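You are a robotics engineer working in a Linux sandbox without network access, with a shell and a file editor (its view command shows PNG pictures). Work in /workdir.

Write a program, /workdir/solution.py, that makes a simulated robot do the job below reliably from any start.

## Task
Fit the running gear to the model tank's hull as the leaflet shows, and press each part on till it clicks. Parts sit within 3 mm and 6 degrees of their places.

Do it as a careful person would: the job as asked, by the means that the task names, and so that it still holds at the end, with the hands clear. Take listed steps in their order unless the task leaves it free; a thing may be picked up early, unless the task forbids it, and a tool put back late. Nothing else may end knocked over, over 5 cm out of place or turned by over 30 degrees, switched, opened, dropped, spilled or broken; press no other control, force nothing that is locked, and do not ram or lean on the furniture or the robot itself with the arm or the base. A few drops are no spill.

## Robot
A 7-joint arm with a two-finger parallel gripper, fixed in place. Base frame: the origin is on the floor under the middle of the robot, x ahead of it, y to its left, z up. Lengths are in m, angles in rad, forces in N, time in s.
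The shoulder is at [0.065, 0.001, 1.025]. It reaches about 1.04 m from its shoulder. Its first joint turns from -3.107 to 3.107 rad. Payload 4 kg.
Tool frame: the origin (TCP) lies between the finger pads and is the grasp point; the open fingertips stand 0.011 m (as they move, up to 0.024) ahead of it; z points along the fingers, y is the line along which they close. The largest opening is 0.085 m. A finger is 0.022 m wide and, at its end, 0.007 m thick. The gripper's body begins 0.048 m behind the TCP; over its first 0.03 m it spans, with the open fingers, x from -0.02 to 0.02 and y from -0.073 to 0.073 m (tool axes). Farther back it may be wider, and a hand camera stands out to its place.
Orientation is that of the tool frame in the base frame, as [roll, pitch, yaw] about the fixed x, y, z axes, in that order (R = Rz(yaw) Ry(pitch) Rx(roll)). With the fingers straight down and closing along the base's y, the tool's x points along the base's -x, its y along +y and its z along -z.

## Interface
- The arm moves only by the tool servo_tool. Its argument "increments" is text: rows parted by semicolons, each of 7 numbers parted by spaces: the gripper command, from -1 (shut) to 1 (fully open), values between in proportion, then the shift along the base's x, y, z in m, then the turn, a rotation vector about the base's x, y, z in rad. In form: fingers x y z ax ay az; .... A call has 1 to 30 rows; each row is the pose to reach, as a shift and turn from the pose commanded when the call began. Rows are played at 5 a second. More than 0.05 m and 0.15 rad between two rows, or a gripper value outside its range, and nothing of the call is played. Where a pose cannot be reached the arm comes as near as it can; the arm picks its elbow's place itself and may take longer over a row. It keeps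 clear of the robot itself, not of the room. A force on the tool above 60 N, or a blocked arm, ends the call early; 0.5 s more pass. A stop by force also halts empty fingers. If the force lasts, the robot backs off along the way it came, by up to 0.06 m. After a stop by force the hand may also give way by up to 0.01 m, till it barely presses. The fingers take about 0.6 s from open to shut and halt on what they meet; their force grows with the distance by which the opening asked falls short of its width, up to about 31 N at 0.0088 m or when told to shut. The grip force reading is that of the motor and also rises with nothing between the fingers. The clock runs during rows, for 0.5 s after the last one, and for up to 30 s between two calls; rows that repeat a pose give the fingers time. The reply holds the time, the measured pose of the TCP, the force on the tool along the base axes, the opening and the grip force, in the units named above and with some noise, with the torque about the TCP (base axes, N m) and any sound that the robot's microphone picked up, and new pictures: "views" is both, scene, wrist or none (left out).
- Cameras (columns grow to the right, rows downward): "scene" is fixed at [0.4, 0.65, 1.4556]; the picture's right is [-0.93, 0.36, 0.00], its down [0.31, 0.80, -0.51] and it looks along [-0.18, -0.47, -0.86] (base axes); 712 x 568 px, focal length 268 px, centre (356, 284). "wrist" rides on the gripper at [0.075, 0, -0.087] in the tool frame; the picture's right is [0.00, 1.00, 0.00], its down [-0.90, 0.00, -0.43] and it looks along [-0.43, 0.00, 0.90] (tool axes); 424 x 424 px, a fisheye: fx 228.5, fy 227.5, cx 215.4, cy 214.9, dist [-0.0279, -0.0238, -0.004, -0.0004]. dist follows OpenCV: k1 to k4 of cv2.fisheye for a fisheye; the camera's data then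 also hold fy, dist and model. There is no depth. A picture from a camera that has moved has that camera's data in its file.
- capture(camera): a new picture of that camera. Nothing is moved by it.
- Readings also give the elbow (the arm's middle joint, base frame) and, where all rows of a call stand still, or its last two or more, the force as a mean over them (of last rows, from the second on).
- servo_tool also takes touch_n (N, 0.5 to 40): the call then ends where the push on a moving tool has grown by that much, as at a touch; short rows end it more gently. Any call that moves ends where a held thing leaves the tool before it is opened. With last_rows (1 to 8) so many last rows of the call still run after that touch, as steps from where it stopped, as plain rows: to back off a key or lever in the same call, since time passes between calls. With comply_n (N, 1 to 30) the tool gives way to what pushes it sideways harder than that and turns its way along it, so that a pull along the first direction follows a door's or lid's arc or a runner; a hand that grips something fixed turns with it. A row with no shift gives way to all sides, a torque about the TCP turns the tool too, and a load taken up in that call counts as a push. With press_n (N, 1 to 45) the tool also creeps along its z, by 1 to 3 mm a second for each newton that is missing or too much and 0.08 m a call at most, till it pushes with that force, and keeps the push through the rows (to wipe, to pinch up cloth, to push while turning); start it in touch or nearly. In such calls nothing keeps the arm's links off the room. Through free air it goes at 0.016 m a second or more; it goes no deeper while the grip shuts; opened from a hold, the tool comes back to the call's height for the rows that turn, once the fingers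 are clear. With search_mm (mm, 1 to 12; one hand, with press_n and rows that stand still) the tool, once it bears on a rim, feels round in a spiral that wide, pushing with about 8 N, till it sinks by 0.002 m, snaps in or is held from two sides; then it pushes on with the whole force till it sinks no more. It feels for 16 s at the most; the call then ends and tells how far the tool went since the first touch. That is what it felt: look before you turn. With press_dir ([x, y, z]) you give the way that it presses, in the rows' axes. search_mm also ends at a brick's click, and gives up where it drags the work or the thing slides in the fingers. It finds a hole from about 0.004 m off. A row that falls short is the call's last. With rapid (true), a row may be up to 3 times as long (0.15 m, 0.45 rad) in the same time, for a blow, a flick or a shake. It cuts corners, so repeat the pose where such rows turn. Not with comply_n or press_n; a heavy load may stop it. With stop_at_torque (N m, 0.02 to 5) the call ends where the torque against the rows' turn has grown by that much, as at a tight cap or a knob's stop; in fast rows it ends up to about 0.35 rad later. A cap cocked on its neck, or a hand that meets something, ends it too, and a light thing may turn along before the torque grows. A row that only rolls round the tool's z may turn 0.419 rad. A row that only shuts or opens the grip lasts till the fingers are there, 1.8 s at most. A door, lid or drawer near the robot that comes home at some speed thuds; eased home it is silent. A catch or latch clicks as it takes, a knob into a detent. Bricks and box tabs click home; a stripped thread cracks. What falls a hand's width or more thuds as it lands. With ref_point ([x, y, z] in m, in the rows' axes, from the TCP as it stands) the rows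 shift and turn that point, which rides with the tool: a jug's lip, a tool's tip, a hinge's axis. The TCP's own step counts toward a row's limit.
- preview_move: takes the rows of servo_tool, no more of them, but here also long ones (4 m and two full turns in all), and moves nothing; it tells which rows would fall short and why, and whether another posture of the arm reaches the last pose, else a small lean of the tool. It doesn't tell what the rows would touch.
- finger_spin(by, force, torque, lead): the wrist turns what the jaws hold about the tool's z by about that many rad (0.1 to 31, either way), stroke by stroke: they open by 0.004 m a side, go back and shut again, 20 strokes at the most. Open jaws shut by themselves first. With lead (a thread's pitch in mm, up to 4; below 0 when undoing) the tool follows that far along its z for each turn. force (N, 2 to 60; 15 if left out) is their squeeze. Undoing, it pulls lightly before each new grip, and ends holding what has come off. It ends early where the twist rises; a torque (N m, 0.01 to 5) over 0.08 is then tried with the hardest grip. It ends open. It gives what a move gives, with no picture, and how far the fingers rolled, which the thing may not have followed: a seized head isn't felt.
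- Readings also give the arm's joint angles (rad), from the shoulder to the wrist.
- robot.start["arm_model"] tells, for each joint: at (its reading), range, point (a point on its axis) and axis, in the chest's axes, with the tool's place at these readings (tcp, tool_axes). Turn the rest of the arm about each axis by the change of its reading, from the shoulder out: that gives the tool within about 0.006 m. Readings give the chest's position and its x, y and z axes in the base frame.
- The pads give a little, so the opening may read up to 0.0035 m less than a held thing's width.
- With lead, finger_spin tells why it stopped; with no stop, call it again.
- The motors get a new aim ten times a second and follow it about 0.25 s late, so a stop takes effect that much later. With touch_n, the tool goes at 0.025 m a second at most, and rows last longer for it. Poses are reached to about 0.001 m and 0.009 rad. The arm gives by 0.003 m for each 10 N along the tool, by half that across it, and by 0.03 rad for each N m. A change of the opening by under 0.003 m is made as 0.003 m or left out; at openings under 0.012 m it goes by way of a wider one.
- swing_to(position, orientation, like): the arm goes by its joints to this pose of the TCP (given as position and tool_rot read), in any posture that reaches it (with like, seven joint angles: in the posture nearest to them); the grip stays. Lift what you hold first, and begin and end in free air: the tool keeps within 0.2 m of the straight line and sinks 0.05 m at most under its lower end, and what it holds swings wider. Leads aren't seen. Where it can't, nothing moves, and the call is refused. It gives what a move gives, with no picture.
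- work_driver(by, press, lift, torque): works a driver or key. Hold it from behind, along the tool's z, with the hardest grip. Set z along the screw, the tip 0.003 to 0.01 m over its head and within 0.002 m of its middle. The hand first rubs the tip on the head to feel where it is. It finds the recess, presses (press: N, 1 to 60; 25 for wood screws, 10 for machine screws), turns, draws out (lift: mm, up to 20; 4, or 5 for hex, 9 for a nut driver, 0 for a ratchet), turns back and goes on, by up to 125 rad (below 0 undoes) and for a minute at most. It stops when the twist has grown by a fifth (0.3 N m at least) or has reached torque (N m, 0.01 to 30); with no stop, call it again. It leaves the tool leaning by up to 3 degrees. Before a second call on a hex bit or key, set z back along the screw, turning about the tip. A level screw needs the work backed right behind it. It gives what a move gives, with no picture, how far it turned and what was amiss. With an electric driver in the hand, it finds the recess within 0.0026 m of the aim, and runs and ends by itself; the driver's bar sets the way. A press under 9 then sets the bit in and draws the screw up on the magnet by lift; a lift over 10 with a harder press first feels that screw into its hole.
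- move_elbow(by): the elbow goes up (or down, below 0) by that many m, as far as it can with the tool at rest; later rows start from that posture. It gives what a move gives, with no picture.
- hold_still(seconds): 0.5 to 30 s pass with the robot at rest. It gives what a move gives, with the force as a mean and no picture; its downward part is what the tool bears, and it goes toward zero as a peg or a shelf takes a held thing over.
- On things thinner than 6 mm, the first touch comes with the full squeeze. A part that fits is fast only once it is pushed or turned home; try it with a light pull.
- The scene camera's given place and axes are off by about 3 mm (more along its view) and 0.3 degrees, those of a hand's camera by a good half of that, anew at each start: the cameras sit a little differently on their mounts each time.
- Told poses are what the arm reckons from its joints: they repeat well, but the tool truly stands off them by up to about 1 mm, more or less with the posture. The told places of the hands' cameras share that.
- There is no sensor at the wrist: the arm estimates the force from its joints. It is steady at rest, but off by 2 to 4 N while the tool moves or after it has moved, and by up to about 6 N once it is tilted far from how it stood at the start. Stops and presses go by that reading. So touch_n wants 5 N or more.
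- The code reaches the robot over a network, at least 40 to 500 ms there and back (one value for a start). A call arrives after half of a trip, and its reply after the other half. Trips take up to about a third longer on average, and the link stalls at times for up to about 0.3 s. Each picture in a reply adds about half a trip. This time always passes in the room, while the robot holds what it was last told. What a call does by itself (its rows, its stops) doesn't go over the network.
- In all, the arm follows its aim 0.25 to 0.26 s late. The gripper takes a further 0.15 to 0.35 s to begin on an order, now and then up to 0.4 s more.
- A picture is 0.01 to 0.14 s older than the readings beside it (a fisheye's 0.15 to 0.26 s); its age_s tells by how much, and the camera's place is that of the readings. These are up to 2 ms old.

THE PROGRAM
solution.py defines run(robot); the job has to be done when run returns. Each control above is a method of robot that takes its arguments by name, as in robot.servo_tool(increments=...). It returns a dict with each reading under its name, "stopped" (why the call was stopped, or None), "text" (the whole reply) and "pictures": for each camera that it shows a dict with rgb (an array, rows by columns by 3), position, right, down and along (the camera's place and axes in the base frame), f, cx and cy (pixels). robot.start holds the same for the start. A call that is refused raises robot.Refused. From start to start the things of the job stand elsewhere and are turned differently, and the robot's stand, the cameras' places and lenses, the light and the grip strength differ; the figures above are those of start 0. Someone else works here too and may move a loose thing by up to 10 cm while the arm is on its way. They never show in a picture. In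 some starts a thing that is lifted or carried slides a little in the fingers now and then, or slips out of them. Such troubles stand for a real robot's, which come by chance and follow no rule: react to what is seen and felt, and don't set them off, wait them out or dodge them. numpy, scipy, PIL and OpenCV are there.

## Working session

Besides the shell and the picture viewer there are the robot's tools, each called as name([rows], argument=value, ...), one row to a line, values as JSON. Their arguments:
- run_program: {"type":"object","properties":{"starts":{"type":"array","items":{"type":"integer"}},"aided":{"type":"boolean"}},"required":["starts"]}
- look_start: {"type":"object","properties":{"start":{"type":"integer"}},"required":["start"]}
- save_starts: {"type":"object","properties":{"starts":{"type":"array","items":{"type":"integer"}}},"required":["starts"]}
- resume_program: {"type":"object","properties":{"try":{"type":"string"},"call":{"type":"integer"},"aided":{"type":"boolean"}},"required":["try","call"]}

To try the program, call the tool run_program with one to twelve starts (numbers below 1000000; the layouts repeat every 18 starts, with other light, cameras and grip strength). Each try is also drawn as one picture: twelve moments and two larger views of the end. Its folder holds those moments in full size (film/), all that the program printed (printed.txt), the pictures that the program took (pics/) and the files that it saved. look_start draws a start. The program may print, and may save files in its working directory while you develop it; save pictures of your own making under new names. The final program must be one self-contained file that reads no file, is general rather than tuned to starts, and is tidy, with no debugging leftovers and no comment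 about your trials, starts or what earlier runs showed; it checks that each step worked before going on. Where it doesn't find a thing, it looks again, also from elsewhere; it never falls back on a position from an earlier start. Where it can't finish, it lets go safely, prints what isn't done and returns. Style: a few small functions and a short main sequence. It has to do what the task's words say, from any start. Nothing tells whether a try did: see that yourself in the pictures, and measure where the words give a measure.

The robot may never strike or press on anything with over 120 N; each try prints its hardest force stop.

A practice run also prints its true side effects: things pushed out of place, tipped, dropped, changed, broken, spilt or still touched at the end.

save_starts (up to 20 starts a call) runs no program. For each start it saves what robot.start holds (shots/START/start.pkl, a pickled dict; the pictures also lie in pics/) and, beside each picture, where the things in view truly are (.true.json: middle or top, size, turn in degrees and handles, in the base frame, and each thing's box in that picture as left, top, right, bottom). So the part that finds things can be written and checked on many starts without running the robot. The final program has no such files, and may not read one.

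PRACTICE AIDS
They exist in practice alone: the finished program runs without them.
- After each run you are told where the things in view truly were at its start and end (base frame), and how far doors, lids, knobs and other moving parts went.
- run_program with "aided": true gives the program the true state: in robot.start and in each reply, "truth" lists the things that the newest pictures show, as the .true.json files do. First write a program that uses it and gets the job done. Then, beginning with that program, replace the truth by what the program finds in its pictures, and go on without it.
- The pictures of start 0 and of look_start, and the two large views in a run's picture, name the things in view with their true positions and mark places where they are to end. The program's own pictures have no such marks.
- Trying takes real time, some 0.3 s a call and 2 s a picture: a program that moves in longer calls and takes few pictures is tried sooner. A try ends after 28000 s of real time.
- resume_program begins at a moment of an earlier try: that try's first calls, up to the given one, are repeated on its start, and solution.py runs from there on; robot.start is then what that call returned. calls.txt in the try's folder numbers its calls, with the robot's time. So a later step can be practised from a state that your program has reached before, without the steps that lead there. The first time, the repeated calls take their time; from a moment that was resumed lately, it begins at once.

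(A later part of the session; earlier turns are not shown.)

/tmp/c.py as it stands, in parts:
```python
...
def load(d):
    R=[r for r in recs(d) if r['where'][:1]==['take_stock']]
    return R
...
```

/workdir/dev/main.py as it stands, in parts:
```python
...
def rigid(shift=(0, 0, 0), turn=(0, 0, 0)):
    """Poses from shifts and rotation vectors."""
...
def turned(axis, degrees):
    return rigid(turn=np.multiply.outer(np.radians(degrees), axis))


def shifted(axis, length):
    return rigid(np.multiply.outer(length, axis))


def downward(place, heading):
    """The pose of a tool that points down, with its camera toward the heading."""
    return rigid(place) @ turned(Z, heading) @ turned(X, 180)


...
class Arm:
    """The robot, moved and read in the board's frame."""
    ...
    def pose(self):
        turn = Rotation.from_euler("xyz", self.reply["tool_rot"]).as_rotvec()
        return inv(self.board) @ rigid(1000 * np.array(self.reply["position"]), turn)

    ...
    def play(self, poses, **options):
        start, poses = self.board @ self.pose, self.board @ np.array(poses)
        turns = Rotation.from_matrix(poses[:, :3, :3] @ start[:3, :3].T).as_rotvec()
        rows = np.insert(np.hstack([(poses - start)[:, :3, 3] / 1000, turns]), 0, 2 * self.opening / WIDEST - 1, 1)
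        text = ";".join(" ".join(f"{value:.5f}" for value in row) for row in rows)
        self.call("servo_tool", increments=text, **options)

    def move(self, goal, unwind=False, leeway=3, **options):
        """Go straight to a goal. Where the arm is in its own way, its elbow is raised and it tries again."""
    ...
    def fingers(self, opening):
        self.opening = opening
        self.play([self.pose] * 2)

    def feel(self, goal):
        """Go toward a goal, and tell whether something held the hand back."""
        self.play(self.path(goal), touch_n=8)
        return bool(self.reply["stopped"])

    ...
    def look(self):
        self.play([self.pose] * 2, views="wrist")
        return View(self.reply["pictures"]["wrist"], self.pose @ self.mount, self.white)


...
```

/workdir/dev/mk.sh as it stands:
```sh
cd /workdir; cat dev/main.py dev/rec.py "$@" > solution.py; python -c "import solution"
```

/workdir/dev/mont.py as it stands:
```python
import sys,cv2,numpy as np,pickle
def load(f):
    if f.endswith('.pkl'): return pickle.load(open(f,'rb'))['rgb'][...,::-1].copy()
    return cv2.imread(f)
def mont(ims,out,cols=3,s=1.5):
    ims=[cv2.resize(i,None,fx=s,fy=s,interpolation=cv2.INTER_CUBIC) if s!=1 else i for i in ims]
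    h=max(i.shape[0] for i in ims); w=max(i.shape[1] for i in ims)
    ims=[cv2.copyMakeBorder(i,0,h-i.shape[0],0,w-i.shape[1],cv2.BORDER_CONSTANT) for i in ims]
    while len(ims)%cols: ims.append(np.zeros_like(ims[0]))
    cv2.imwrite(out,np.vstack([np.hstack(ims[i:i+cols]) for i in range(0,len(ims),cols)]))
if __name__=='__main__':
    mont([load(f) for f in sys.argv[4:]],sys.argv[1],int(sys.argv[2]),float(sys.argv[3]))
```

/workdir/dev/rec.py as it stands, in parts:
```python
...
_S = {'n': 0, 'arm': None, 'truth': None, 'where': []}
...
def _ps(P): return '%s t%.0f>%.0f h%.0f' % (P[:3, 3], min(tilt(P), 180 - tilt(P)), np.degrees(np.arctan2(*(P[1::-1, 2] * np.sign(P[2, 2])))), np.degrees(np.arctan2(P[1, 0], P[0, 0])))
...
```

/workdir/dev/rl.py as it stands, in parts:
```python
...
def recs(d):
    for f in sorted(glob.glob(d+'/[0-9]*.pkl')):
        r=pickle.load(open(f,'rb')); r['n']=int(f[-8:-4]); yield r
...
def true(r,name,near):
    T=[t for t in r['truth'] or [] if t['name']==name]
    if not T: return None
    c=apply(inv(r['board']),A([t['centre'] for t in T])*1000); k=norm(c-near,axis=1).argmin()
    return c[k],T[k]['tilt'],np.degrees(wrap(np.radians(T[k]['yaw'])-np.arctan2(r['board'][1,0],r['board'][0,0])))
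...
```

run_program(starts=[3,6,7,16,19,23,27,31,33,36], aided=true)

```text
start 3: the program ran to its end; ended at 555 s after 318 calls; force stops 0; side effects: none; picture: runs/009_start3/film.png
truly, at the start (base frame, m): inner road wheel middle [0.228, 0.54, 0.763], turned -45.0 degrees; outer road wheel middle [0.54, 0.228, 0.766], turned -45.0 degrees; inner road wheel middle [0.18, 0.599, 0.763], turned -45.0 degrees; outer road wheel middle [0.514, 0.034, 0.756], turned -107.0 degrees; inner road wheel middle [0.172, 0.483, 0.763], turned -45.0 degrees; outer road wheel middle [0.291, 0.195, 0.759], turned -136.0 degrees; inner road wheel middle [0.124, 0.542, 0.763], turned -45.0 degrees; outer road wheel middle [0.648, 0.209, 0.759], turned -7.0 degrees; idler wheel middle [0.218, 0.648, 0.757], turned -108.0 degrees; final drive housing middle [0.291, 0.294, 0.761], turned -20.0 degrees; drive sprocket middle [0.167, 0.33, 0.761], turned 82.0 degrees; sprocket hub cover middle [0.58, 0.132, 0.757], turned 90.0 degrees; tank hull middle [0.368, 0.368, 0.809], turned -45.0 degrees; tank project board middle [0.336, 0.336, 0.752], turned -45.0 degrees
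truly, at the end (base frame, m): inner road wheel middle [0.314, 0.384, 0.852], turned -55.0 degrees; outer road wheel middle [0.374, 0.324, 0.868], turned -30.0 degrees; inner road wheel middle [0.275, 0.423, 0.852], turned -95.0 degrees; outer road wheel middle [0.413, 0.285, 0.868], turned -86.0 degrees; inner road wheel middle [0.354, 0.344, 0.852], turned -109.0 degrees; outer road wheel middle [0.334, 0.364, 0.868], turned -110.0 degrees; inner road wheel middle [0.394, 0.304, 0.852], turned -55.0 degrees; outer road wheel middle [0.295, 0.403, 0.868], turned -2.0 degrees; idler wheel middle [0.27, 0.473, 0.856], turned -108.0 degrees; final drive housing middle [0.468, 0.281, 0.849], turned -44.0 degrees; drive sprocket middle [0.472, 0.277, 0.86], turned 33.0 degrees; sprocket hub cover middle [0.472, 0.277, 0.87], turned 94.0 degrees; tank hull middle [0.369, 0.369, 0.809], turned -45.0 degrees; tank project board middle [0.336, 0.336, 0.752], turned -45.0 degrees; tank leaflet middle [0.595, 0.566, 0.873], turned -61.0 degrees
truly, parts that move: brown carton left bottom flap turns from 90 (shut) to 0 (open) degrees: 0 at the start, 0 to 0 on the way, 0 at the end; brown carton left wall turns from 90 (shut) to 0 (open) degrees: 2 at the start, 2 to 2 on the way, 2 at the end; brown carton front bottom flap turns from 90 (shut) to 0 (open) degrees: 0 at the start, 0 to 0 on the way, 0 at the end; brown carton left top flap turns from 90 (shut) to 0 (open) degrees: 0 at the start, 0 to 0 on the way, 0 at the end
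clock 555.3 calls 318

start 6: the program ran to its end; ended at 532 s after 312 calls; force stops 0; side effects: none; picture: runs/009_start6/film.png
truly, at the start (base frame, m): inner road wheel middle [0.299, 0.61, 0.763], turned -45.0 degrees; outer road wheel middle [0.64, 0.312, 0.759], turned -154.0 degrees; inner road wheel middle [0.251, 0.67, 0.763], turned -45.0 degrees; outer road wheel middle [0.536, 0.158, 0.759], turned -62.0 degrees; inner road wheel middle [0.243, 0.554, 0.763], turned -45.0 degrees; outer road wheel middle [0.593, 0.21, 0.763], turned 141.0 degrees; inner road wheel middle [0.194, 0.613, 0.763], turned -45.0 degrees; outer road wheel middle [0.687, 0.223, 0.759], turned 123.0 degrees; idler wheel middle [0.463, 0.243, 0.757], turned 99.0 degrees; final drive housing middle [0.109, 0.572, 0.761], turned -121.0 degrees; drive sprocket middle [0.215, 0.412, 0.761], turned 40.0 degrees; sprocket hub cover middle [0.315, 0.436, 0.757], turned 32.0 degrees; tank hull middle [0.439, 0.439, 0.809], turned -45.0 degrees; tank project board middle [0.407, 0.407, 0.752], turned -45.0 degrees
truly, at the end (base frame, m): inner road wheel middle [0.385, 0.454, 0.852], turned -60.0 degrees; outer road wheel middle [0.405, 0.434, 0.868], turned -175.0 degrees; inner road wheel middle [0.345, 0.494, 0.852], turned -45.0 degrees; outer road wheel middle [0.365, 0.474, 0.868], turned -51.0 degrees; inner road wheel middle [0.425, 0.415, 0.852], turned -50.0 degrees; outer road wheel middle [0.484, 0.355, 0.868], turned 149.0 degrees; inner road wheel middle [0.464, 0.375, 0.852], turned -55.0 degrees; outer road wheel middle [0.444, 0.395, 0.868], turned 133.0 degrees; idler wheel middle [0.34, 0.544, 0.856], turned 114.0 degrees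; drive sprocket middle [0.543, 0.347, 0.86], turned 24.0 degrees; sprocket hub cover middle [0.543, 0.347, 0.87], turned 3.0 degrees; tank hull middle [0.439, 0.439, 0.809], turned -45.0 degrees; tank project board middle [0.407, 0.407, 0.752], turned -45.0 degrees; tank leaflet middle [0.536, 0.721, 0.873], turned -30.0 degrees
truly, parts that move: brown carton left top flap turns from 90 (shut) to 0 (open) degrees: 0 at the start, 0 to 0 on the way, 0 at the end; brown carton left wall turns from 90 (shut) to 0 (open) degrees: 2 at the start, 2 to 2 on the way, 2 at the end
clock 532.0 calls 312

start 7: the program ran to its end; ended at 609 s after 334 calls; force stops 0; side effects: none; picture: runs/009_start7/film.png
truly, at the start (base frame, m): inner road wheel middle [0.264, 0.575, 0.763], turned -45.0 degrees; outer road wheel middle [0.608, 0.315, 0.759], turned 108.0 degrees; inner road wheel middle [0.216, 0.634, 0.763], turned -45.0 degrees; outer road wheel middle [0.544, 0.117, 0.759], turned 26.0 degrees; inner road wheel middle [0.207, 0.518, 0.763], turned -45.0 degrees; outer road wheel middle [0.458, 0.156, 0.759], turned 108.0 degrees; inner road wheel middle [0.159, 0.578, 0.763], turned -45.0 degrees; outer road wheel middle [0.347, 0.177, 0.755], turned -135.0 degrees; idler wheel middle [0.146, 0.428, 0.757], turned -151.0 degrees; final drive housing middle [0.288, 0.241, 0.757], turned -65.0 degrees; drive sprocket middle [0.193, 0.342, 0.759], turned 43.0 degrees; sprocket hub cover middle [0.25, 0.387, 0.757], turned -86.0 degrees; tank hull middle [0.404, 0.404, 0.809], turned -45.0 degrees; tank project board middle [0.371, 0.371, 0.752], turned -45.0 degrees
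truly, at the end (base frame, m): inner road wheel middle [0.35, 0.419, 0.852], turned -55.0 degrees; outer road wheel middle [0.369, 0.399, 0.868], turned 123.0 degrees; inner road wheel middle [0.31, 0.458, 0.852], turned -45.0 degrees; outer road wheel middle [0.33, 0.439, 0.868], turned 35.0 degrees; inner road wheel middle [0.389, 0.379, 0.852], turned -105.0 degrees; outer road wheel middle [0.409, 0.359, 0.868], turned 123.0 degrees; inner road wheel middle [0.429, 0.34, 0.852], turned -55.0 degrees; outer road wheel middle [0.449, 0.32, 0.868], turned -129.0 degrees; idler wheel middle [0.305, 0.509, 0.856], turned -156.0 degrees; final drive housing middle [0.504, 0.316, 0.849], turned -45.0 degrees; drive sprocket middle [0.507, 0.312, 0.86], turned 13.0 degrees; sprocket hub cover middle [0.507, 0.312, 0.87], turned -129.0 degrees; tank hull middle [0.404, 0.404, 0.809], turned -45.0 degrees; tank project board middle [0.371, 0.371, 0.752], turned -45.0 degrees; tank leaflet middle [0.632, 0.565, 0.873], turned -32.0 degrees
truly, parts that move: brown carton left bottom flap turns from 90 (shut) to 0 (open) degrees: 0 at the start, 0 to 0 on the way, 0 at the end
clock 608.8 calls 334

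start 16: the program ran to its end; ended at 514 s after 304 calls; force stops 0; side effects: none; picture: runs/009_start16/film.png
truly, at the start (base frame, m): inner road wheel middle [0.593, 0.22, 0.763], turned -90.0 degrees; outer road wheel middle [0.685, -0.128, 0.754], turned -17.0 degrees; inner road wheel middle [0.601, 0.296, 0.763], turned -90.0 degrees; outer road wheel middle [0.402, -0.247, 0.759], turned -66.0 degrees; inner road wheel middle [0.513, 0.22, 0.763], turned -90.0 degrees; outer road wheel middle [0.448, -0.078, 0.759], turned -127.0 degrees; inner road wheel middle [0.521, 0.296, 0.763], turned -90.0 degrees; outer road wheel middle [0.551, -0.224, 0.759], turned 98.0 degrees; idler wheel middle [0.45, 0.337, 0.754], turned 93.0 degrees; final drive housing middle [0.434, 0.213, 0.761], turned -82.0 degrees; drive sprocket middle [0.403, 0.107, 0.761], turned 175.0 degrees; sprocket hub cover middle [0.399, -0.187, 0.757], turned 43.0 degrees; tank hull middle [0.571, 0.0, 0.809], turned -90.0 degrees; tank project board middle [0.525, 0.0, 0.752], turned -90.0 degrees
truly, at the end (base frame, m): inner road wheel middle [0.543, 0.049, 0.852], turned -105.0 degrees; outer road wheel middle [0.543, -0.091, 0.868], turned -72.0 degrees; inner road wheel middle [0.543, 0.105, 0.852], turned -90.0 degrees; outer road wheel middle [0.543, 0.077, 0.868], turned -56.0 degrees; inner road wheel middle [0.543, -0.007, 0.852], turned -150.0 degrees; outer road wheel middle [0.543, 0.021, 0.868], turned -172.0 degrees; inner road wheel middle [0.543, -0.063, 0.852], turned -100.0 degrees; outer road wheel middle [0.543, -0.035, 0.868], turned 143.0 degrees; idler wheel middle [0.575, 0.144, 0.856], turned 108.0 degrees; final drive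 housing middle [0.579, -0.133, 0.849], turned -89.0 degrees; drive sprocket middle [0.579, -0.138, 0.86], turned 150.0 degrees; sprocket hub cover middle [0.579, -0.138, 0.87], turned 48.0 degrees; tank hull middle [0.571, 0.0, 0.809], turned -90.0 degrees; tank project board middle [0.525, 0.0, 0.752], turned -90.0 degrees; tank leaflet middle [0.877, -0.015, 0.873], turned -89.0 degrees
clock 513.5 calls 304

start 19: the program ran to its end; ended at 734 s after 338 calls; force stops 0; side effects: none; picture: runs/009_start19/film.png
truly, at the start (base frame, m): inner road wheel middle [0.193, 0.575, 0.763], turned -45.0 degrees; outer road wheel middle [0.525, 0.282, 0.763], turned -66.0 degrees; inner road wheel middle [0.145, 0.634, 0.763], turned -45.0 degrees; outer road wheel middle [0.603, 0.251, 0.759], turned -21.0 degrees; inner road wheel middle [0.136, 0.518, 0.763], turned -45.0 degrees; outer road wheel middle [0.374, 0.166, 0.759], turned -1.0 degrees; inner road wheel middle [0.088, 0.578, 0.763], turned -45.0 degrees; outer road wheel middle [0.441, 0.098, 0.759], turned 24.0 degrees; idler wheel middle [0.2, 0.689, 0.752], turned -66.0 degrees; final drive housing middle [0.033, 0.449, 0.761], turned 122.0 degrees; drive sprocket middle [0.236, 0.267, 0.761], turned -137.0 degrees; sprocket hub cover middle [0.443, 0.182, 0.757], turned -42.0 degrees; tank hull middle [0.333, 0.404, 0.809], turned -45.0 degrees
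truly, at the end (base frame, m): inner road wheel middle [0.279, 0.419, 0.852], turned -55.0 degrees; outer road wheel middle [0.299, 0.399, 0.868], turned -110.0 degrees; inner road wheel middle [0.239, 0.459, 0.852], turned -55.0 degrees; outer road wheel middle [0.259, 0.439, 0.868], turned -7.0 degrees; inner road wheel middle [0.319, 0.379, 0.852], turned -109.0 degrees; outer road wheel middle [0.378, 0.32, 0.868], turned 24.0 degrees; inner road wheel middle [0.358, 0.34, 0.852], turned -64.0 degrees; outer road wheel middle [0.338, 0.36, 0.868], turned 35.0 degrees; idler wheel middle [0.234, 0.509, 0.856], turned -77.0 degrees; final drive housing middle [0.433, 0.316, 0.849], turned -45.0 degrees; drive sprocket middle [0.437, 0.312, 0.86], turned -176.0 degrees; sprocket hub cover middle [0.437, 0.312, 0.87], turned -62.0 degrees; tank hull middle [0.333, 0.404, 0.809], turned -45.0 degrees; tank project board middle [0.301, 0.371, 0.752], turned -45.0 degrees; tank leaflet middle [0.59, 0.564, 0.873], turned -48.0 degrees
truly, parts that move: brown carton left bottom flap turns from 90 (shut) to 0 (open) degrees: 0 at the start, 0 to 0 on the way, 0 at the end; brown carton left wall turns from 90 (shut) to 0 (open) degrees: 2 at the start, 2 to 2 on the way, 2 at the end
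drive sprocket: it has moved
clock 734.2 calls 338

start 23: the program ran to its end; ended at 712 s after 359 calls; force stops 0; side effects: none; picture: runs/009_start23/film.png
truly, at the start (base frame, m): inner road wheel middle [0.228, 0.54, 0.763], turned -45.0 degrees; outer road wheel middle [0.559, 0.327, 0.755], turned -29.0 degrees; inner road wheel middle [0.18, 0.599, 0.763], turned -45.0 degrees; outer road wheel middle [0.476, 0.037, 0.759], turned -149.0 degrees; inner road wheel middle [0.172, 0.483, 0.763], turned -45.0 degrees; outer road wheel middle [0.424, 0.115, 0.759], turned -16.0 degrees; inner road wheel middle [0.124, 0.542, 0.763], turned -45.0 degrees; outer road wheel middle [0.639, 0.15, 0.755], turned 62.0 degrees; idler wheel middle [0.066, 0.506, 0.757], turned 81.0 degrees; final drive housing middle [0.397, 0.186, 0.764], turned 155.0 degrees; drive sprocket middle [0.312, 0.244, 0.768], turned -45.0 degrees; sprocket hub cover middle [0.503, 0.095, 0.757], turned -118.0 degrees; tank hull middle [0.368, 0.368, 0.809], turned -45.0 degrees; tank project board middle [0.336, 0.336, 0.752], turned -45.0 degrees
truly, at the end (base frame, m): inner road wheel middle [0.313, 0.383, 0.852], turned -56.0 degrees; outer road wheel middle [0.372, 0.323, 0.868], turned 18.0 degrees; inner road wheel middle [0.274, 0.423, 0.852], turned -50.0 degrees; outer road wheel middle [0.294, 0.403, 0.868], turned -145.0 degrees; inner road wheel middle [0.353, 0.343, 0.852], turned -106.0 degrees; outer road wheel middle [0.333, 0.363, 0.868], turned -3.0 degrees; inner road wheel middle [0.392, 0.303, 0.852], turned -47.0 degrees; outer road wheel middle [0.411, 0.283, 0.868], turned 74.0 degrees; idler wheel middle [0.27, 0.473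, 0.856], turned 61.0 degrees; drive sprocket middle [0.47, 0.274, 0.86], turned -86.0 degrees; sprocket hub cover middle [0.47, 0.274, 0.87], turned -108.0 degrees; tank hull middle [0.368, 0.367, 0.809], turned -46.0 degrees; tank project board middle [0.336, 0.336, 0.752], turned -45.0 degrees; tank leaflet middle [0.654, 0.494, 0.873], turned -57.0 degrees
truly, parts that move: brown carton left bottom flap turns from 90 (shut) to 0 (open) degrees: 0 at the start, 0 to 0 on the way, 0 at the end; brown carton left wall turns from 90 (shut) to 0 (open) degrees: 2 at the start, 2 to 2 on the way, 2 at the end; brown carton left top flap turns from 90 (shut) to 0 (open) degrees: 0 at the start, 0 to 0 on the way, 0 at the end
final drive housing: the fingers missed it
final drive housing: it has moved
clock 711.6 calls 359

start 27: the program ran to its end; ended at 529 s after 306 calls; force stops 0; side effects: none; picture: runs/009_start27/film.png
truly, at the start (base frame, m): inner road wheel middle [0.493, 0.32, 0.763], turned -90.0 degrees; outer road wheel middle [0.502, -0.094, 0.763], turned -178.0 degrees; inner road wheel middle [0.501, 0.396, 0.763], turned -90.0 degrees; outer road wheel middle [0.391, -0.214, 0.759], turned 55.0 degrees; inner road wheel middle [0.413, 0.32, 0.763], turned -90.0 degrees; outer road wheel middle [0.371, -0.129, 0.759], turned 144.0 degrees; inner road wheel middle [0.421, 0.396, 0.763], turned -90.0 degrees; outer road wheel middle [0.297, -0.089, 0.759], turned -31.0 degrees; idler wheel middle [0.316, 0.201, 0.757], turned -22.0 degrees; final drive housing middle [0.274, 0.29, 0.757], turned 171.0 degrees; drive sprocket middle [0.278, 0.011, 0.758], turned 117.0 degrees; sprocket hub cover middle [0.376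, 0.143, 0.757], turned -104.0 degrees; tank hull middle [0.471, 0.1, 0.809], turned -90.0 degrees; tank project board middle [0.425, 0.1, 0.752], turned -90.0 degrees; tank leaflet middle [0.723, 0.211, 0.873], turned -99.0 degrees
truly, at the end (base frame, m): inner road wheel middle [0.443, 0.149, 0.852], turned -100.0 degrees; outer road wheel middle [0.443, 0.177, 0.868], turned 172.0 degrees; inner road wheel middle [0.443, 0.205, 0.852], turned -100.0 degrees; outer road wheel middle [0.443, 0.009, 0.868], turned 70.0 degrees; inner road wheel middle [0.443, 0.093, 0.852], turned -155.0 degrees; outer road wheel middle [0.443, 0.065, 0.868], turned 169.0 degrees; inner road wheel middle [0.443, 0.037, 0.852], turned -110.0 degrees; outer road wheel middle [0.443, 0.121, 0.868], turned -36.0 degrees; idler wheel middle [0.475, 0.244, 0.856], turned -27.0 degrees; final drive housing middle [0.479, -0.033, 0.849], turned -88.0 degrees; drive sprocket middle [0.479, -0.038, 0.86], turned -6.0 degrees; sprocket hub cover middle [0.479, -0.038, 0.87], turned -176.0 degrees; tank hull middle [0.471, 0.1, 0.809], turned -90.0 degrees; tank project board middle [0.425, 0.1, 0.752], turned -90.0 degrees; tank leaflet middle [0.723, 0.211, 0.873], turned -99.0 degrees
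truly, parts that move: brown carton left wall turns from 90 (shut) to 0 (open) degrees: 2 at the start, 2 to 2 on the way, 2 at the end
clock 529.4 calls 306

start 31: the program ran to its end; ended at 578 s after 320 calls; force stops 0; side effects: none; picture: runs/009_start31/film.png
truly, at the start (base frame, m): inner road wheel middle [0.228, 0.61, 0.763], turned -45.0 degrees; outer road wheel middle [0.514, 0.451, 0.754], turned 113.0 degrees; inner road wheel middle [0.18, 0.67, 0.763], turned -45.0 degrees; outer road wheel middle [0.622, 0.235, 0.759], turned 128.0 degrees; inner road wheel middle [0.172, 0.554, 0.763], turned -45.0 degrees; outer road wheel middle [0.28, 0.327, 0.759], turned -18.0 degrees; inner road wheel middle [0.124, 0.613, 0.763], turned -45.0 degrees; outer road wheel middle [0.358, 0.191, 0.759], turned -90.0 degrees; idler wheel middle [0.076, 0.459, 0.754], turned -140.0 degrees; final drive housing middle [0.155, 0.369, 0.756], turned 108.0 degrees; drive sprocket middle [0.472, 0.163, 0.761], turned 118.0 degrees; sprocket hub cover middle [0.52, 0.282, 0.757], turned 35.0 degrees
truly, at the end (base frame, m): inner road wheel middle [0.314, 0.454, 0.852], turned -44.0 degrees; outer road wheel middle [0.413, 0.355, 0.868], turned 95.0 degrees; inner road wheel middle [0.275, 0.494, 0.852], turned -55.0 degrees; outer road wheel middle [0.294, 0.474, 0.868], turned 138.0 degrees; inner road wheel middle [0.354, 0.414, 0.852], turned -110.0 degrees; outer road wheel middle [0.334, 0.434, 0.868], turned -3.0 degrees; inner road wheel middle [0.393, 0.375, 0.852], turned -55.0 degrees; outer road wheel middle [0.374, 0.395, 0.868], turned -65.0 degrees; idler wheel middle [0.27, 0.544, 0.856], turned 106.0 degrees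; final drive housing middle [0.468, 0.351, 0.849], turned -45.0 degrees; drive sprocket middle [0.472, 0.347, 0.86], turned 127.0 degrees; sprocket hub cover middle [0.472, 0.347, 0.87], turned 85.0 degrees; tank hull middle [0.369, 0.439, 0.809], turned -45.0 degrees; tank project board middle [0.336, 0.407, 0.752], turned -45.0 degrees; tank leaflet middle [0.525, 0.676, 0.873], turned -43.0 degrees
truly, parts that move: brown carton left top flap turns from 90 (shut) to 0 (open) degrees: 0 at the start, 0 to 0 on the way, 0 at the end
outer road wheel: it has moved
clock 577.8 calls 320

start 33: the program ran to its end; ended at 872 s after 488 calls; force stops 0; side effects: none; picture: runs/009_start33/film.png
truly, at the start (base frame, m): inner road wheel middle [0.264, 0.646, 0.763], turned -45.0 degrees; outer road wheel middle [0.598, 0.368, 0.759], turned -108.0 degrees; inner road wheel middle [0.216, 0.705, 0.763], turned -45.0 degrees; outer road wheel middle [0.664, 0.243, 0.754], turned 53.0 degrees; inner road wheel middle [0.207, 0.589, 0.763], turned -45.0 degrees; outer road wheel middle [0.381, 0.24, 0.759], turned 19.0 degrees; inner road wheel middle [0.159, 0.648, 0.763], turned -45.0 degrees; outer road wheel middle [0.594, 0.176, 0.755], turned 145.0 degrees; idler wheel middle [0.347, 0.35, 0.765], turned 1.0 degrees; final drive housing middle [0.117, 0.548, 0.761], turned -58.0 degrees; drive sprocket middle [0.471, 0.175, 0.761], turned -162.0 degrees; sprocket hub cover middle [0.485, 0.286, 0.757], turned 63.0 degrees; tank hull middle [0.404, 0.474, 0.809], turned -45.0 degrees; tank project board middle [0.371, 0.442, 0.752], turned -45.0 degrees
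truly, at the end (base frame, m): inner road wheel middle [0.369, 0.465, 0.851], turned -61.0 degrees; outer road wheel middle [0.352, 0.487, 0.867], turned -159.0 degrees; inner road wheel middle [0.334, 0.508, 0.851], turned -131.0 degrees; outer road wheel middle [0.458, 0.357, 0.867], turned 67.0 degrees; inner road wheel middle [0.404, 0.422, 0.851], turned -116.0 degrees; outer road wheel middle [0.387, 0.444, 0.867], turned 38.0 degrees; inner road wheel middle [0.44, 0.378, 0.851], turned -61.0 degrees; outer road wheel middle [0.423, 0.4, 0.867], turned 155.0 degrees; idler wheel middle [0.354, 0.305, 0.757], turned -62.0 degrees; drive sprocket middle [0.664, 0.266, 0.75], turned 154.0 degrees; sprocket hub cover middle [0.564, 0.327, 0.746], turned 39.0 degrees; tank project board middle [0.338, 0.357, 0.752], turned -50.0 degrees; tank hull middle [0.421, 0.444, 0.808], turned -51.0 degrees
truly, parts that move: brown carton left wall turns from 90 (shut) to 0 (open) degrees: 2 at the start, 2 to 2 on the way, 2 at the end; brown carton left top flap turns from 90 (shut) to 0 (open) degrees: 0 at the start, 0 to 0 on the way, 0 at the end; brown carton left bottom flap turns from 90 (shut) to 0 (open) degrees: 0 at the start, 0 to 0 on the way, 0 at the end
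idler wheel: it has slipped out
idler wheel: it has slipped out
idler wheel: it has slipped out
idler wheel: it has slipped out
idler wheel: the hull is not on its cradle
idler wheel: it has moved
idler wheel: the hull is not on its cradle
Stopped: the idler wheel would not go on. Not fitted: idler wheel, final drive housing, drive sprocket, sprocket hub cover
clock 872.0 calls 488

start 36: the program ran to its end; ended at 946 s after 456 calls; force stops 0; side effects: none; picture: runs/009_start36/film.png
truly, at the start (base frame, m): inner road wheel middle [0.299, 0.61, 0.763], turned -45.0 degrees; outer road wheel middle [0.634, 0.33, 0.759], turned 175.0 degrees; inner road wheel middle [0.251, 0.67, 0.763], turned -45.0 degrees; outer road wheel middle [0.537, 0.141, 0.759], turned -120.0 degrees; inner road wheel middle [0.243, 0.554, 0.763], turned -45.0 degrees; outer road wheel middle [0.472, 0.207, 0.759], turned 176.0 degrees; inner road wheel middle [0.194, 0.613, 0.763], turned -45.0 degrees; outer road wheel middle [0.711, 0.276, 0.759], turned -121.0 degrees; idler wheel middle [0.144, 0.544, 0.757], turned 111.0 degrees; final drive housing middle [0.56, 0.215, 0.764], turned 138.0 degrees; drive sprocket middle [0.341, 0.402, 0.761], turned 42.0 degrees; sprocket hub cover middle [0.317, 0.339, 0.757], turned 113.0 degrees; tank hull middle [0.439, 0.439, 0.809], turned -45.0 degrees; tank project board middle [0.407, 0.407, 0.752], turned -45.0 degrees
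truly, at the end (base frame, m): inner road wheel middle [0.385, 0.454, 0.852], turned -64.0 degrees; outer road wheel middle [0.444, 0.395, 0.868], turned 135.0 degrees; inner road wheel middle [0.345, 0.494, 0.852], turned -49.0 degrees; outer road wheel middle [0.405, 0.434, 0.868], turned -110.0 degrees; inner road wheel middle [0.425, 0.415, 0.852], turned -105.0 degrees; outer road wheel middle [0.484, 0.355, 0.868], turned -164.0 degrees; inner road wheel middle [0.464, 0.375, 0.852], turned -44.0 degrees; outer road wheel middle [0.365, 0.474, 0.868], turned -115.0 degrees; idler wheel middle [0.34, 0.544, 0.856], turned 105.0 degrees; final drive housing middle [0.539, 0.351, 0.849], turned -45.0 degrees; drive sprocket middle [0.543, 0.347, 0.86], turned 46.0 degrees; sprocket hub cover middle [0.543, 0.347, 0.87], turned 134.0 degrees; tank hull middle [0.439, 0.439, 0.809], turned -45.0 degrees; tank project board middle [0.407, 0.407, 0.752], turned -45.0 degrees; tank leaflet middle [0.679, 0.567, 0.873], turned -53.0 degrees
truly, parts that move: brown carton left bottom flap turns from 90 (shut) to 0 (open) degrees: 0 at the start, 0 to 0 on the way, 0 at the end; brown carton left wall turns from 90 (shut) to 0 (open) degrees: 2 at the start, 2 to 2 on the way, 2 at the end; brown carton left top flap turns from 90 (shut) to 0 (open) degrees: 0 at the start, 0 to 0 on the way, 0 at the end
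final drive housing: the hand fell short of its aim (stopped in row 8: the held thing left the tool; the commanded pose is now the measured one)
final drive housing: the fingers missed it
final drive housing: the fingers missed it
clock 946.0 calls 456
```

```bash
cd /workdir && grep -n -B1 "recognise.*idler" runs/009_start33/log.txt | cut -c1-140; cat > /tmp/t.py <<'EOF'
from rl import *
last=None
for r in recs(sys.argv[1]):
    t=true(r,sys.argv[2],0)
    if t and r['n']>20 and (last is None or norm(t[0]-last[0])>2): print(r['n'],r['where'][-1:],t[0],t[1],round(t[2])); last=t
EOF
dev/py /tmp/t.py runs/009_start33 'tank project board'; dev/py /tmp/t.py runs/009_start33 'tank hull'; dev/lg 009_start33 208 216
```

```text
288-   #201 346s servo [ -79.3 -181.5  164.8] t0>-172 h-0 w85.3/0 f[ 0.6  0.7 -1.6] views    q [ 0.2  0.9 -1.9]
289:recognise (0.8) idler wheel [ 47.7 -82.2  13.6] t5>76 h90 s0.59 TRUE [ 47.8 -81.6  14.5] t0 yaw46
--
336-   #239 415s servo [ -78.6 -183.5  165. ] t0>90 h-0 w85.3/0 f[-0.3  0.9 -0.2] views    q [ 0.2  0.9 -1.9]
337:recognise (0.8) idler wheel [ 46.2 -84.7  13.8] t5>29 h45 s0.59 TRUE [ 46.4 -84.5  14.5] t2 yaw46
--
377-   #272 476s servo [ -84.9 -201.8  164.6] t0>-90 h-0 w85.3/0 f[ 0.   0.5 -1.1] views    q [ 0.1  0.9 -2. ]
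378:recognise (0.8) idler wheel [  40.3 -101.7   14.3] t5>21 h45 s0.60 TRUE [  40.  -100.7   14.5] t4 yaw43
--
418-   #305 532s servo [ -91.5 -210.2  164.5] t0>54 h-0 w85.3/0 f[ 0.3 -1.6 -1. ] views    q [ 0.1  0.9 -2. ]
419:recognise (0.8) idler wheel [  35.2 -107.1    8.9] t9>-135 h-92 s0.48 TRUE [  33.6 -109.9   14.5] t4 yaw40
--
465-   #342 599s servo [ -96.7 -210.7  164.8] t1>-4 h-0 w85.3/0 f[-0.8 -1.  -1. ] views    q [ 0.1  0.9 -2. ]
466:recognise (1.0) idler wheel [  30.1 -149.7    6.1] t44>-84 h-41 s0.48 TRUE [  28.  -148.1   15.5] t3 yaw39
--
489-   #358 637s servo [ -32.9 -208.4  164.8] t0>158 h0 w85.3/0 f[ 0.6  0.3 -2.1] views    q [ 0.2  0.9 -1.9]
490:recognise (1.2) idler wheel [  88.7 -113.1    6. ] t0>-3 h-0 s0.05 TRUE [  78.1 -168.6   16.5] t15 yaw-1
--
497-   #364 645s servo [-249.1 -118.   164.9] t0>90 h0 w85.3/0 f[-0.4  0.1 -1.3] views    q [ 0.2  1.1 -2.2]
498:recognise (1.2) idler wheel [-94.7   4.8  12. ] t0>-101 h-178 s0.29 TRUE [  78.1 -168.6   16.5] t15 yaw-1
--
505-   #370 655s servo [ -24.9 -136.3  164.8] t0>-90 h-0 w85.3/0 f[ 0.8 -1.   0.5] views    q [ 0.2  0.9 -1.8]
506:recognise (1.1) idler wheel [102.7 -13.1  11.9] t4>-94 h-180 s0.29 TRUE [  78.1 -168.6   16.5] t15 yaw-1
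--
513-   #376 664s servo [  -9.2 -138.2  165.4] t0>38 h-0 w85.3/0 f[ 0.  -0.3 -0.2] views    q [ 0.2  0.9 -1.7]
514:recognise (1.2) idler wheel [134.6 -10.8  19.1] t61>87 h-105 s0.38 TRUE [  78.1 -168.6   16.5] t15 yaw-1
--
521-   #382 673s servo [ -82.5 -132.5  164.6] t0>39 h-0 w85.3/0 f[-0.8 -1.3 -0.3] views    q [ 0.2  1.  -1.9]
522:recognise (1.1) idler wheel [ 50.4 -12.8  21.8] t71>94 h99 s0.35 TRUE [  78.1 -168.6   16.5] t15 yaw-1
--
565-   #421 744s servo [  18.9 -121.4  165.2] t0>90 h0 w85.3/0 f[-0.5 -0.1 -1.2] views    q [ 0.1  0.9 -1.7]
566:recognise (1.1) idler wheel [140.9 -18.2   6. ] t0>162 h46 s0.25 TRUE [  78.1 -168.6   16.5] t15 yaw-1
--
573-   #427 754s servo [ -49.2 -210.   164.7] t0>58 h-0 w85.3/0 f[-0.8  0.4  0.6] views    q [ 0.1  0.9 -1.9]
574:recognise (1.1) idler wheel [  77.  -170.1    5.4] t40>180 h-53 s0.45 TRUE [  78.1 -168.6   16.5] t15 yaw-1
--
625-   #471 838s servo [  18.9 -121.4  164.6] t0>31 h-0 w85.3/0 f[-2.   0.8 -1. ] views    q [-0.   0.9 -1.8]
626:recognise (1.1) idler wheel [142.2 -18.7   6. ] t0>168 h45 s0.25 TRUE [  78.1 -168.6   16.5] t15 yaw-1
--
633-   #477 846s servo [ -48.9 -210.1  165. ] t0>11 h-0 w85.3/0 f[-0.5  0.5  0.2] views    q [-0.1  0.9 -2. ]
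634:recognise (1.0) idler wheel [  77.6 -170.2    5.2] t39>-179 h-180 s0.46 TRUE [  78.1 -168.6   16.5] t15 yaw-1
27 ['pick:inner'] [-0.2  0.4  1.5] 0 0
215 ['put_on:idler'] [-0.9 -1.7  1.5] 0 0
248 ['put_on:idler'] [ -2.4 -15.8   1.5] 0 -3
281 ['put_on:idler'] [ -5.2 -22.9   1.5] 0 -6
318 ['put_on:idler'] [ -6.6 -59.7   1.5] 0 -8
354 ['inspect'] [ 36.5 -83.    1.5] 0 -5
22 ['inspect'] [ 0.5 46.4 58.5] 0 0
215 ['put_on:idler'] [-0.2 51.3 58.5] 0 0
248 ['put_on:idler'] [ 1.9 42.1 58.5] 0 -3
318 ['put_on:idler'] [ 6.1 16.7 58.5] 0 -7
354 ['inspect'] [33.7 37.2 57.5] 2 -6
 #208 368s [47.4 -83.8 56.5] t3>-97 h-150 w48.3/0 f[-0.9 0.5 0.7] views q [-0.5 0.7 1.5]
shows (0.0) True [48.6 -81.1 13.3] t2>-105 h90 s0.65 0.77
 #209 369s [48.6 -81.5 33.] t2>-98 h-150 w48.3/0 f[-0.2 -0.5 0.] touch_n q [-0.5 0.6 1.5]
 #210 371s [48.9 -81.6 33.] t2>-98 h-150 w37.1/36 f[-0.2 -0.9 0.] q [-0.5 0.6 1.5]
pick (1.5) hold [0.4 0. 25.8] t0>-146 h120
choose (0.0) [-143.8 49.9 124.8] t0>-34 h180 cost 0.0 strain 0.1 overlap 0.0
 #211 373s [48.7 -80.9 147.9] t2>-106 h-150 w0.0/19 f[-0.5 0.3 -1.3] stopped in row 4: the held thing left the tool q [-0.6 0.9 1.6]
 #212 374s [48.4 -81.1 165.5] t0>41 h-150 w0.0/28 f[-0.2 -0.1 -1.2] touch_n q [-0.6 1. 1.7]
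 #213 376s [-143. 51.1 165.3] t0>-90 h180 w0.0/29 f[-2.4 -0.3 -1.] q [-0.4 1.4 1.]
 #214 377s [-143.8 49.4 145.9] t0>-42 h180 w0.0/29 f[-1.3 0.9 1.4] q [-0.4 1.3 1.]
 #215 379s [-144.1 49.8 145.4] t0>-36 h180 w0.0/29 f[-1.4 -0.1 0.6] views q [-0.4 1.3 1.]
put_on TROUBLE it has slipped out
 #216 380s [-144.3 49.7 145.1] t0>-36 h180 w8.2/0 f[-1.3 0.1 0.5] q [-0.4 1.3 1.]
```

View /workdir/runs/009_start33/film.png

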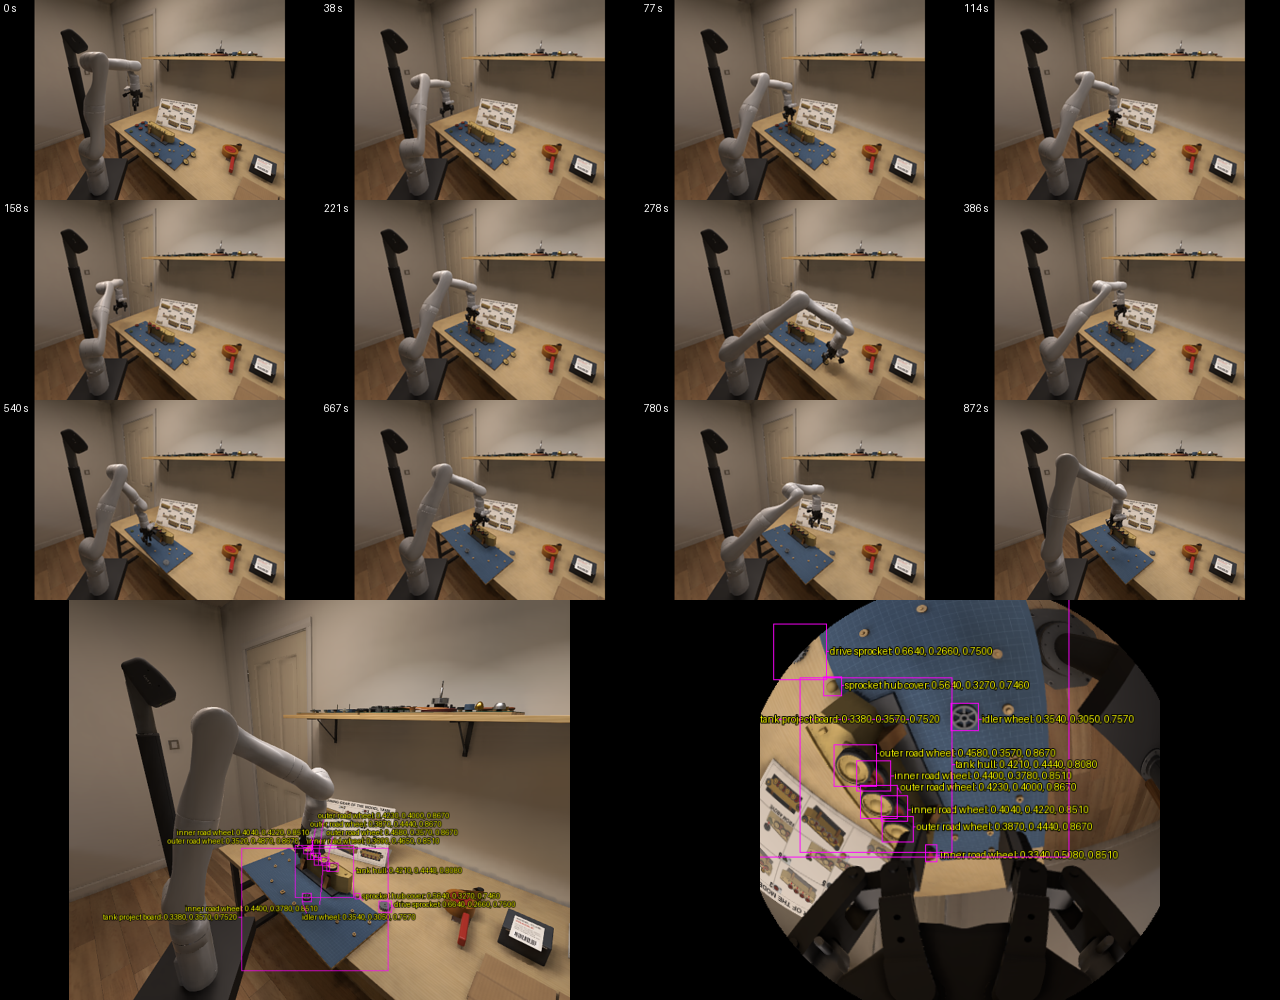

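```bash
cd /workdir && sed -n 206,213p runs/009_start33/calls.txt | cut -c1-120; cat > dev/state.py <<'EOF'
import sys,pickle
r=pickle.load(open('/workdir/runs/%s/%04d.pkl'%(sys.argv[1],int(sys.argv[2])),'rb'))
print('''
def _arm(robot):
    a = Arm.__new__(Arm); a.robot, a.reply, a.clicked = robot, robot.start, False
    a.board, a.mount, a.white = np.array(%r), np.array(%r), np.array(%r)
    a.opening = a.width; _S['arm'] = a
    return a
'''%(r['board'].tolist(),r['mount'].tolist(),r['white'].tolist()))
EOF
python dev/state.py 009_start33 208 > /tmp/x.py; cat >> /tmp/x.py <<'EOF'
def run(robot):
    a = _arm(robot)
    for name, tip, off in (('flat', 0, 0), ('tilt2', 2, 0), ('off1', 0, 1.0)):
        g = rigid((48.2, -81.6, 33)) @ turned(X, tip) @ downward((0, 0, 0), -150) @ shifted(Y, off)
        a.move(g, touch_n=8); a.move(g); a.fingers(0); g = a.pose
        print(name, _ps(g), 'f', a.reply['ft_force'])
        for z in (1.5, 3, 5, 7, 10, 14):
            a.play([shifted(Z, z) @ g] * 3); print('  ', z, a.pose[:3, 3], a.reply['ft_force'], a.reply['stopped'], a.reply.get('heard'))
        a.look(); print([(t['name'], t['centre'], t['tilt']) for t in a.reply['truth'] if 'idler' in t['name'] or 'board' in t['name']])
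        a.feel(g); a.fingers(48)
EOF
sh dev/mk.sh /tmp/x.py; grep -n -A3 "recognise.*housing" runs/009_start36/log.txt runs/009_start23/log.txt -h | grep -v "^--\|shows" | cut -c1-150 | sed 's/  */ /g'
```

```text
206 361.6 s servo_tool
207 366.8 s servo_tool
208 367.7 s servo_tool
209 369.4 s servo_tool
210 371.3 s servo_tool
211 372.6 s servo_tool
212 373.8 s servo_tool
213 376.3 s servo_tool
334:recognise (0.5) final drive housing [244.1 -27.1 12.6] t11>-76 h-177 s0.68 TRUE [243.6 -27.5 12.8] t14 yaw-177
336-choose (0.0) [239.6 -30.7 30.9] t11>-76 h-7 cost 0.1 strain 0.0 overlap 0.0
337- #236 462s servo [241.3 -34.8 164.7] t10>-75 h-7 w44.1/0 f[-2.2 -1.4 1.1] q [ 0.2 0.9 -1. ]
372:recognise (0.5) final drive housing [219.5 6.2 14.6] t25>92 h-143 s0.66 TRUE [219.6 6.4 14.8] t28 yaw-144
374-choose (0.0) [215.1 11.9 34.4] t25>92 h0 cost 2.9 strain 0.0 overlap 0.0
375- #266 525s servo [214.6 22.8 165.3] t22>94 h1 w44.1/0 f[-2.5 -0.3 -0.3] q [ 0.2 1.9 -1.2]
407:recognise (0.7) final drive housing [221.4 6.5 14.6] t25>93 h-144 s0.66 TRUE [221. 6.4 14.8] t28 yaw-145
409-choose (0.1) [218.3 12.1 34.4] t25>86 h178 cost 3.7 strain 0.3 overlap 0.0
410- #295 595s servo [218.7 22.4 165.6] t22>87 h178 w44.4/0 f[-2.3 -2.3 1.2] q [-0.4 1.9 1.7]
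431:recognise (0.8) final drive housing [258.3 32.4 10. ] t0>-106 h-106 s0.07 TRUE [165.8 -10.6 12.8] t90 yaw91
433- #311 633s servo [-220.5 99.9 165.3] t0>-162 h-180 w85.3/0 f[-1.9 -1. 0.5] q [-0.4 1.6 1.1]
434- #312 634s servo [-220.2 99.8 165.2] t0>-158 h-180 w85.3/0 f[-1.5 -1.3 0.1] views q [-0.4 1.6 1.1]
456:recognise (0.7) final drive housing [165.6 -8.6 21.9] t85>1 h77 s0.61 TRUE [165.8 -10.6 12.8] t90 yaw91
458-choose (0.4) [174.9 -16.9 35.4] t51>-25 h29 cost 21.5 strain 0.1 overlap 1.3
459- #333 678s servo [191.3 -23.8 165.1] t51>-25 h29 w43.5/0 f[ 0.1 -0.2 -0.6] q [-0.2 1.3 -0.2]
491:recognise (0.7) final drive housing [145.6 -8. 14.4] t24>-1 h125 s0.69 TRUE [145.3 -8.4 14.8] t28 yaw124
493-choose (0.2) [152.6 -8.7 34.7] t24>-1 h106 cost 7.3 strain 0.2 overlap 0.0
494- #362 746s servo [161.5 -8.1 165.9] t24>-1 h106 w44.1/0 f[-2.6 -2. -0.2] q [-0.4 1.3 0.7]
515:recognise (0.6) final drive housing [179.7 -89.4 10. ] t0>-58 h140 s0.71 TRUE [179.3 -90.5 9.8] t0 yaw140
517-choose (0.1) [175.6 -86. 28.4] t0>-58 h130 cost 0.1 strain 0.1 overlap 0.0
518- #378 785s servo [175.9 -86.2 165.3] t0>-111 h130 w44.7/0 f[-0.3 -1.2 1. ] q [-0.3 1. 0.8]
327:recognise (0.5) final drive housing [149.2 -63.3 12.9] t13>69 h-161 s0.63 TRUE [148.9 -62.7 13.5] t14 yaw-161
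329-choose (0.1) [150.9 -62.7 33. ] t18>26 h-23 cost 5.9 strain 0.0 overlap 0.0
330- #229 433s servo [157.3 -59.9 164.5] t18>27 h-23 w43.9/0 f[-0.6 1.2 -0.6] q [ 0.8 1.3 -1. ]
362:recognise (0.5) final drive housing [149.1 -62.4 10. ] t0>116 h-170 s0.68 TRUE [148.9 -62.7 10.5] t0 yaw-170
364-choose (0.0) [148.8 -62.5 28.4] t0>116 h-170 cost 2.9 strain 0.4 overlap 0.0
365- #258 498s servo [148.4 -62.8 164.5] t0>32 h-170 w44.4/0 f[ 0.3 1.6 -0.8] q [-0.1 0.9 2. ]
395:recognise (0.6) final drive housing [197.2 -84.7 10. ] t0>-158 h-173 s0.69 TRUE [197.6 -84.6 10.5] t0 yaw-172
397-choose (0.0) [193.1 -85.6 28.4] t3>-14 h167 cost 1.0 strain 0.3 overlap 0.0
398- #285 556s servo [194.8 -86. 165.2] t3>-16 h167 w44.9/0 f[-1.2 1.5 -0.1] q [0. 0.9 1.9]
419:recognise (0.5) final drive housing [200.4 -98.6 10. ] t0>-120 h-180 s0.70 TRUE [200.5 -98.8 10.5] t0 yaw-180
421-choose (0.0) [195.1 -98.6 28.4] t0>-120 h170 cost 0.1 strain 0.0 overlap 0.0
422- #301 592s servo [195.1 -98.5 165.2] t0>80 h170 w43.9/0 f[ 0.4 1.5 -0.3] q [0.1 0.9 1.9]
```

resume_program(try="009_start33", call=208, aided=true)

```text
start 33: the program ran to its end; ended at 411 s after 36 calls; force stops 0; side effects: none; picture: runs/010_start33/film.png
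truly, at the start (base frame, m): inner road wheel middle [0.264, 0.646, 0.763], turned -45.0 degrees; outer road wheel middle [0.598, 0.368, 0.759], turned -108.0 degrees; inner road wheel middle [0.216, 0.705, 0.763], turned -45.0 degrees; outer road wheel middle [0.664, 0.243, 0.754], turned 53.0 degrees; inner road wheel middle [0.207, 0.589, 0.763], turned -45.0 degrees; outer road wheel middle [0.381, 0.24, 0.759], turned 19.0 degrees; inner road wheel middle [0.159, 0.648, 0.763], turned -45.0 degrees; outer road wheel middle [0.594, 0.176, 0.755], turned 145.0 degrees; idler wheel middle [0.347, 0.35, 0.765], turned 1.0 degrees; final drive housing middle [0.117, 0.548, 0.761], turned -58.0 degrees; drive sprocket middle [0.471, 0.175, 0.761], turned -162.0 degrees; sprocket hub cover middle [0.485, 0.286, 0.757], turned 63.0 degrees; tank hull middle [0.404, 0.474, 0.809], turned -45.0 degrees; tank project board middle [0.371, 0.442, 0.752], turned -45.0 degrees
truly, at the end (base frame, m): outer road wheel middle [0.448, 0.39, 0.868], turned 73.0 degrees; inner road wheel middle [0.389, 0.45, 0.852], turned -110.0 degrees; inner road wheel middle [0.428, 0.41, 0.852], turned -55.0 degrees; outer road wheel middle [0.409, 0.43, 0.868], turned 160.0 degrees; idler wheel middle [0.346, 0.351, 0.769], turned 4.0 degrees; final drive housing middle [0.117, 0.549, 0.761], turned -57.0 degrees; drive sprocket middle [0.471, 0.176, 0.761], turned -162.0 degrees; sprocket hub cover middle [0.484, 0.285, 0.757], turned 62.0 degrees; tank project board middle [0.371, 0.442, 0.752], turned -45.0 degrees; tank hull middle [0.404, 0.475, 0.809], turned -45.0 degrees; tank leaflet middle [0.585, 0.706, 0.873], turned -27.0 degrees
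truly, parts that move: brown carton left wall turns from 90 (shut) to 0 (open) degrees: 2 at the start, 2 to 2 on the way, 2 at the end; brown carton left top flap turns from 90 (shut) to 0 (open) degrees: 0 at the start, 0 to 0 on the way, 0 at the end
flat [ 47.8 -81.4  33.6] t0>120 h-150 f [1.7, -0.5, -0.8]
   1.5 [ 47.8 -81.4  33.6] [1.9, -0.1, -3.7] None None
   3 [ 47.8 -81.4  33.7] [2.5, 0.8, -12.3] None None
   5 [ 47.9 -81.3  34.1] [4.0, 2.7, -22.6] None None
   7 [ 47.8 -79.8  47.6] [2.5, 5.1, -22.8] None None
   10 [ 47.7 -80.4  44. ] [3.7, 6.5, -21.7] None None
   14 [ 47.9 -80.1  47.5] [5.1, 6.8, -22.9] None None
[('idler wheel', [0.348, 0.351, 0.778], 1), ('tank project board', [0.372, 0.442, 0.76], 3)]
tilt2 [ 48.6 -82.   33.1] t2>-95 h-150 f [-0.2, -3.1, 0.2]
   1.5 [ 48.6 -82.   33.2] [0.1, -3.1, -2.2] None None
   3 [ 48.6 -82.   33.3] [0.7, -2.9, -11.3] None None
   5 [ 48.6 -82.1  33.9] [2.1, -1.5, -22.1] None None
   7 [ 48.6 -80.5  46.8] [5.2, 1.2, -22.2] None None
   10 [ 48.5 -81.1  43.8] [4.7, 1.9, -21.9] None None
   14 [ 48.4 -83.3  56.3] [-0.3, 0.3, -1.8] None None
[('idler wheel', [0.345, 0.348, 0.787], 3), ('tank project board', [0.371, 0.442, 0.752], 0)]
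off1 [ 47.8 -80.8  33.7] t0>65 h-150 f [-0.9, -2.4, -1.4]
   1.5 [ 47.6 -80.6  34.7] [-1.0, -0.5, -2.3] None None
   3 [ 47.7 -80.6  36.9] [-0.5, -0.6, -1.9] None None
   5 [ 48.1 -81.2  38. ] [0.2, -1.5, -1.4] None None
   7 [ 48.  -80.7  41.4] [-1.5, -0.4, -1.3] None None
   10 [ 47.7 -80.8  43.4] [-1.5, 0.0, -0.6] None None
   14 [ 47.5 -80.8  48.1] [-0.2, -0.1, -0.2] None None
[('idler wheel', [0.346, 0.351, 0.783], 7), ('tank project board', [0.371, 0.442, 0.752], 0)]
```

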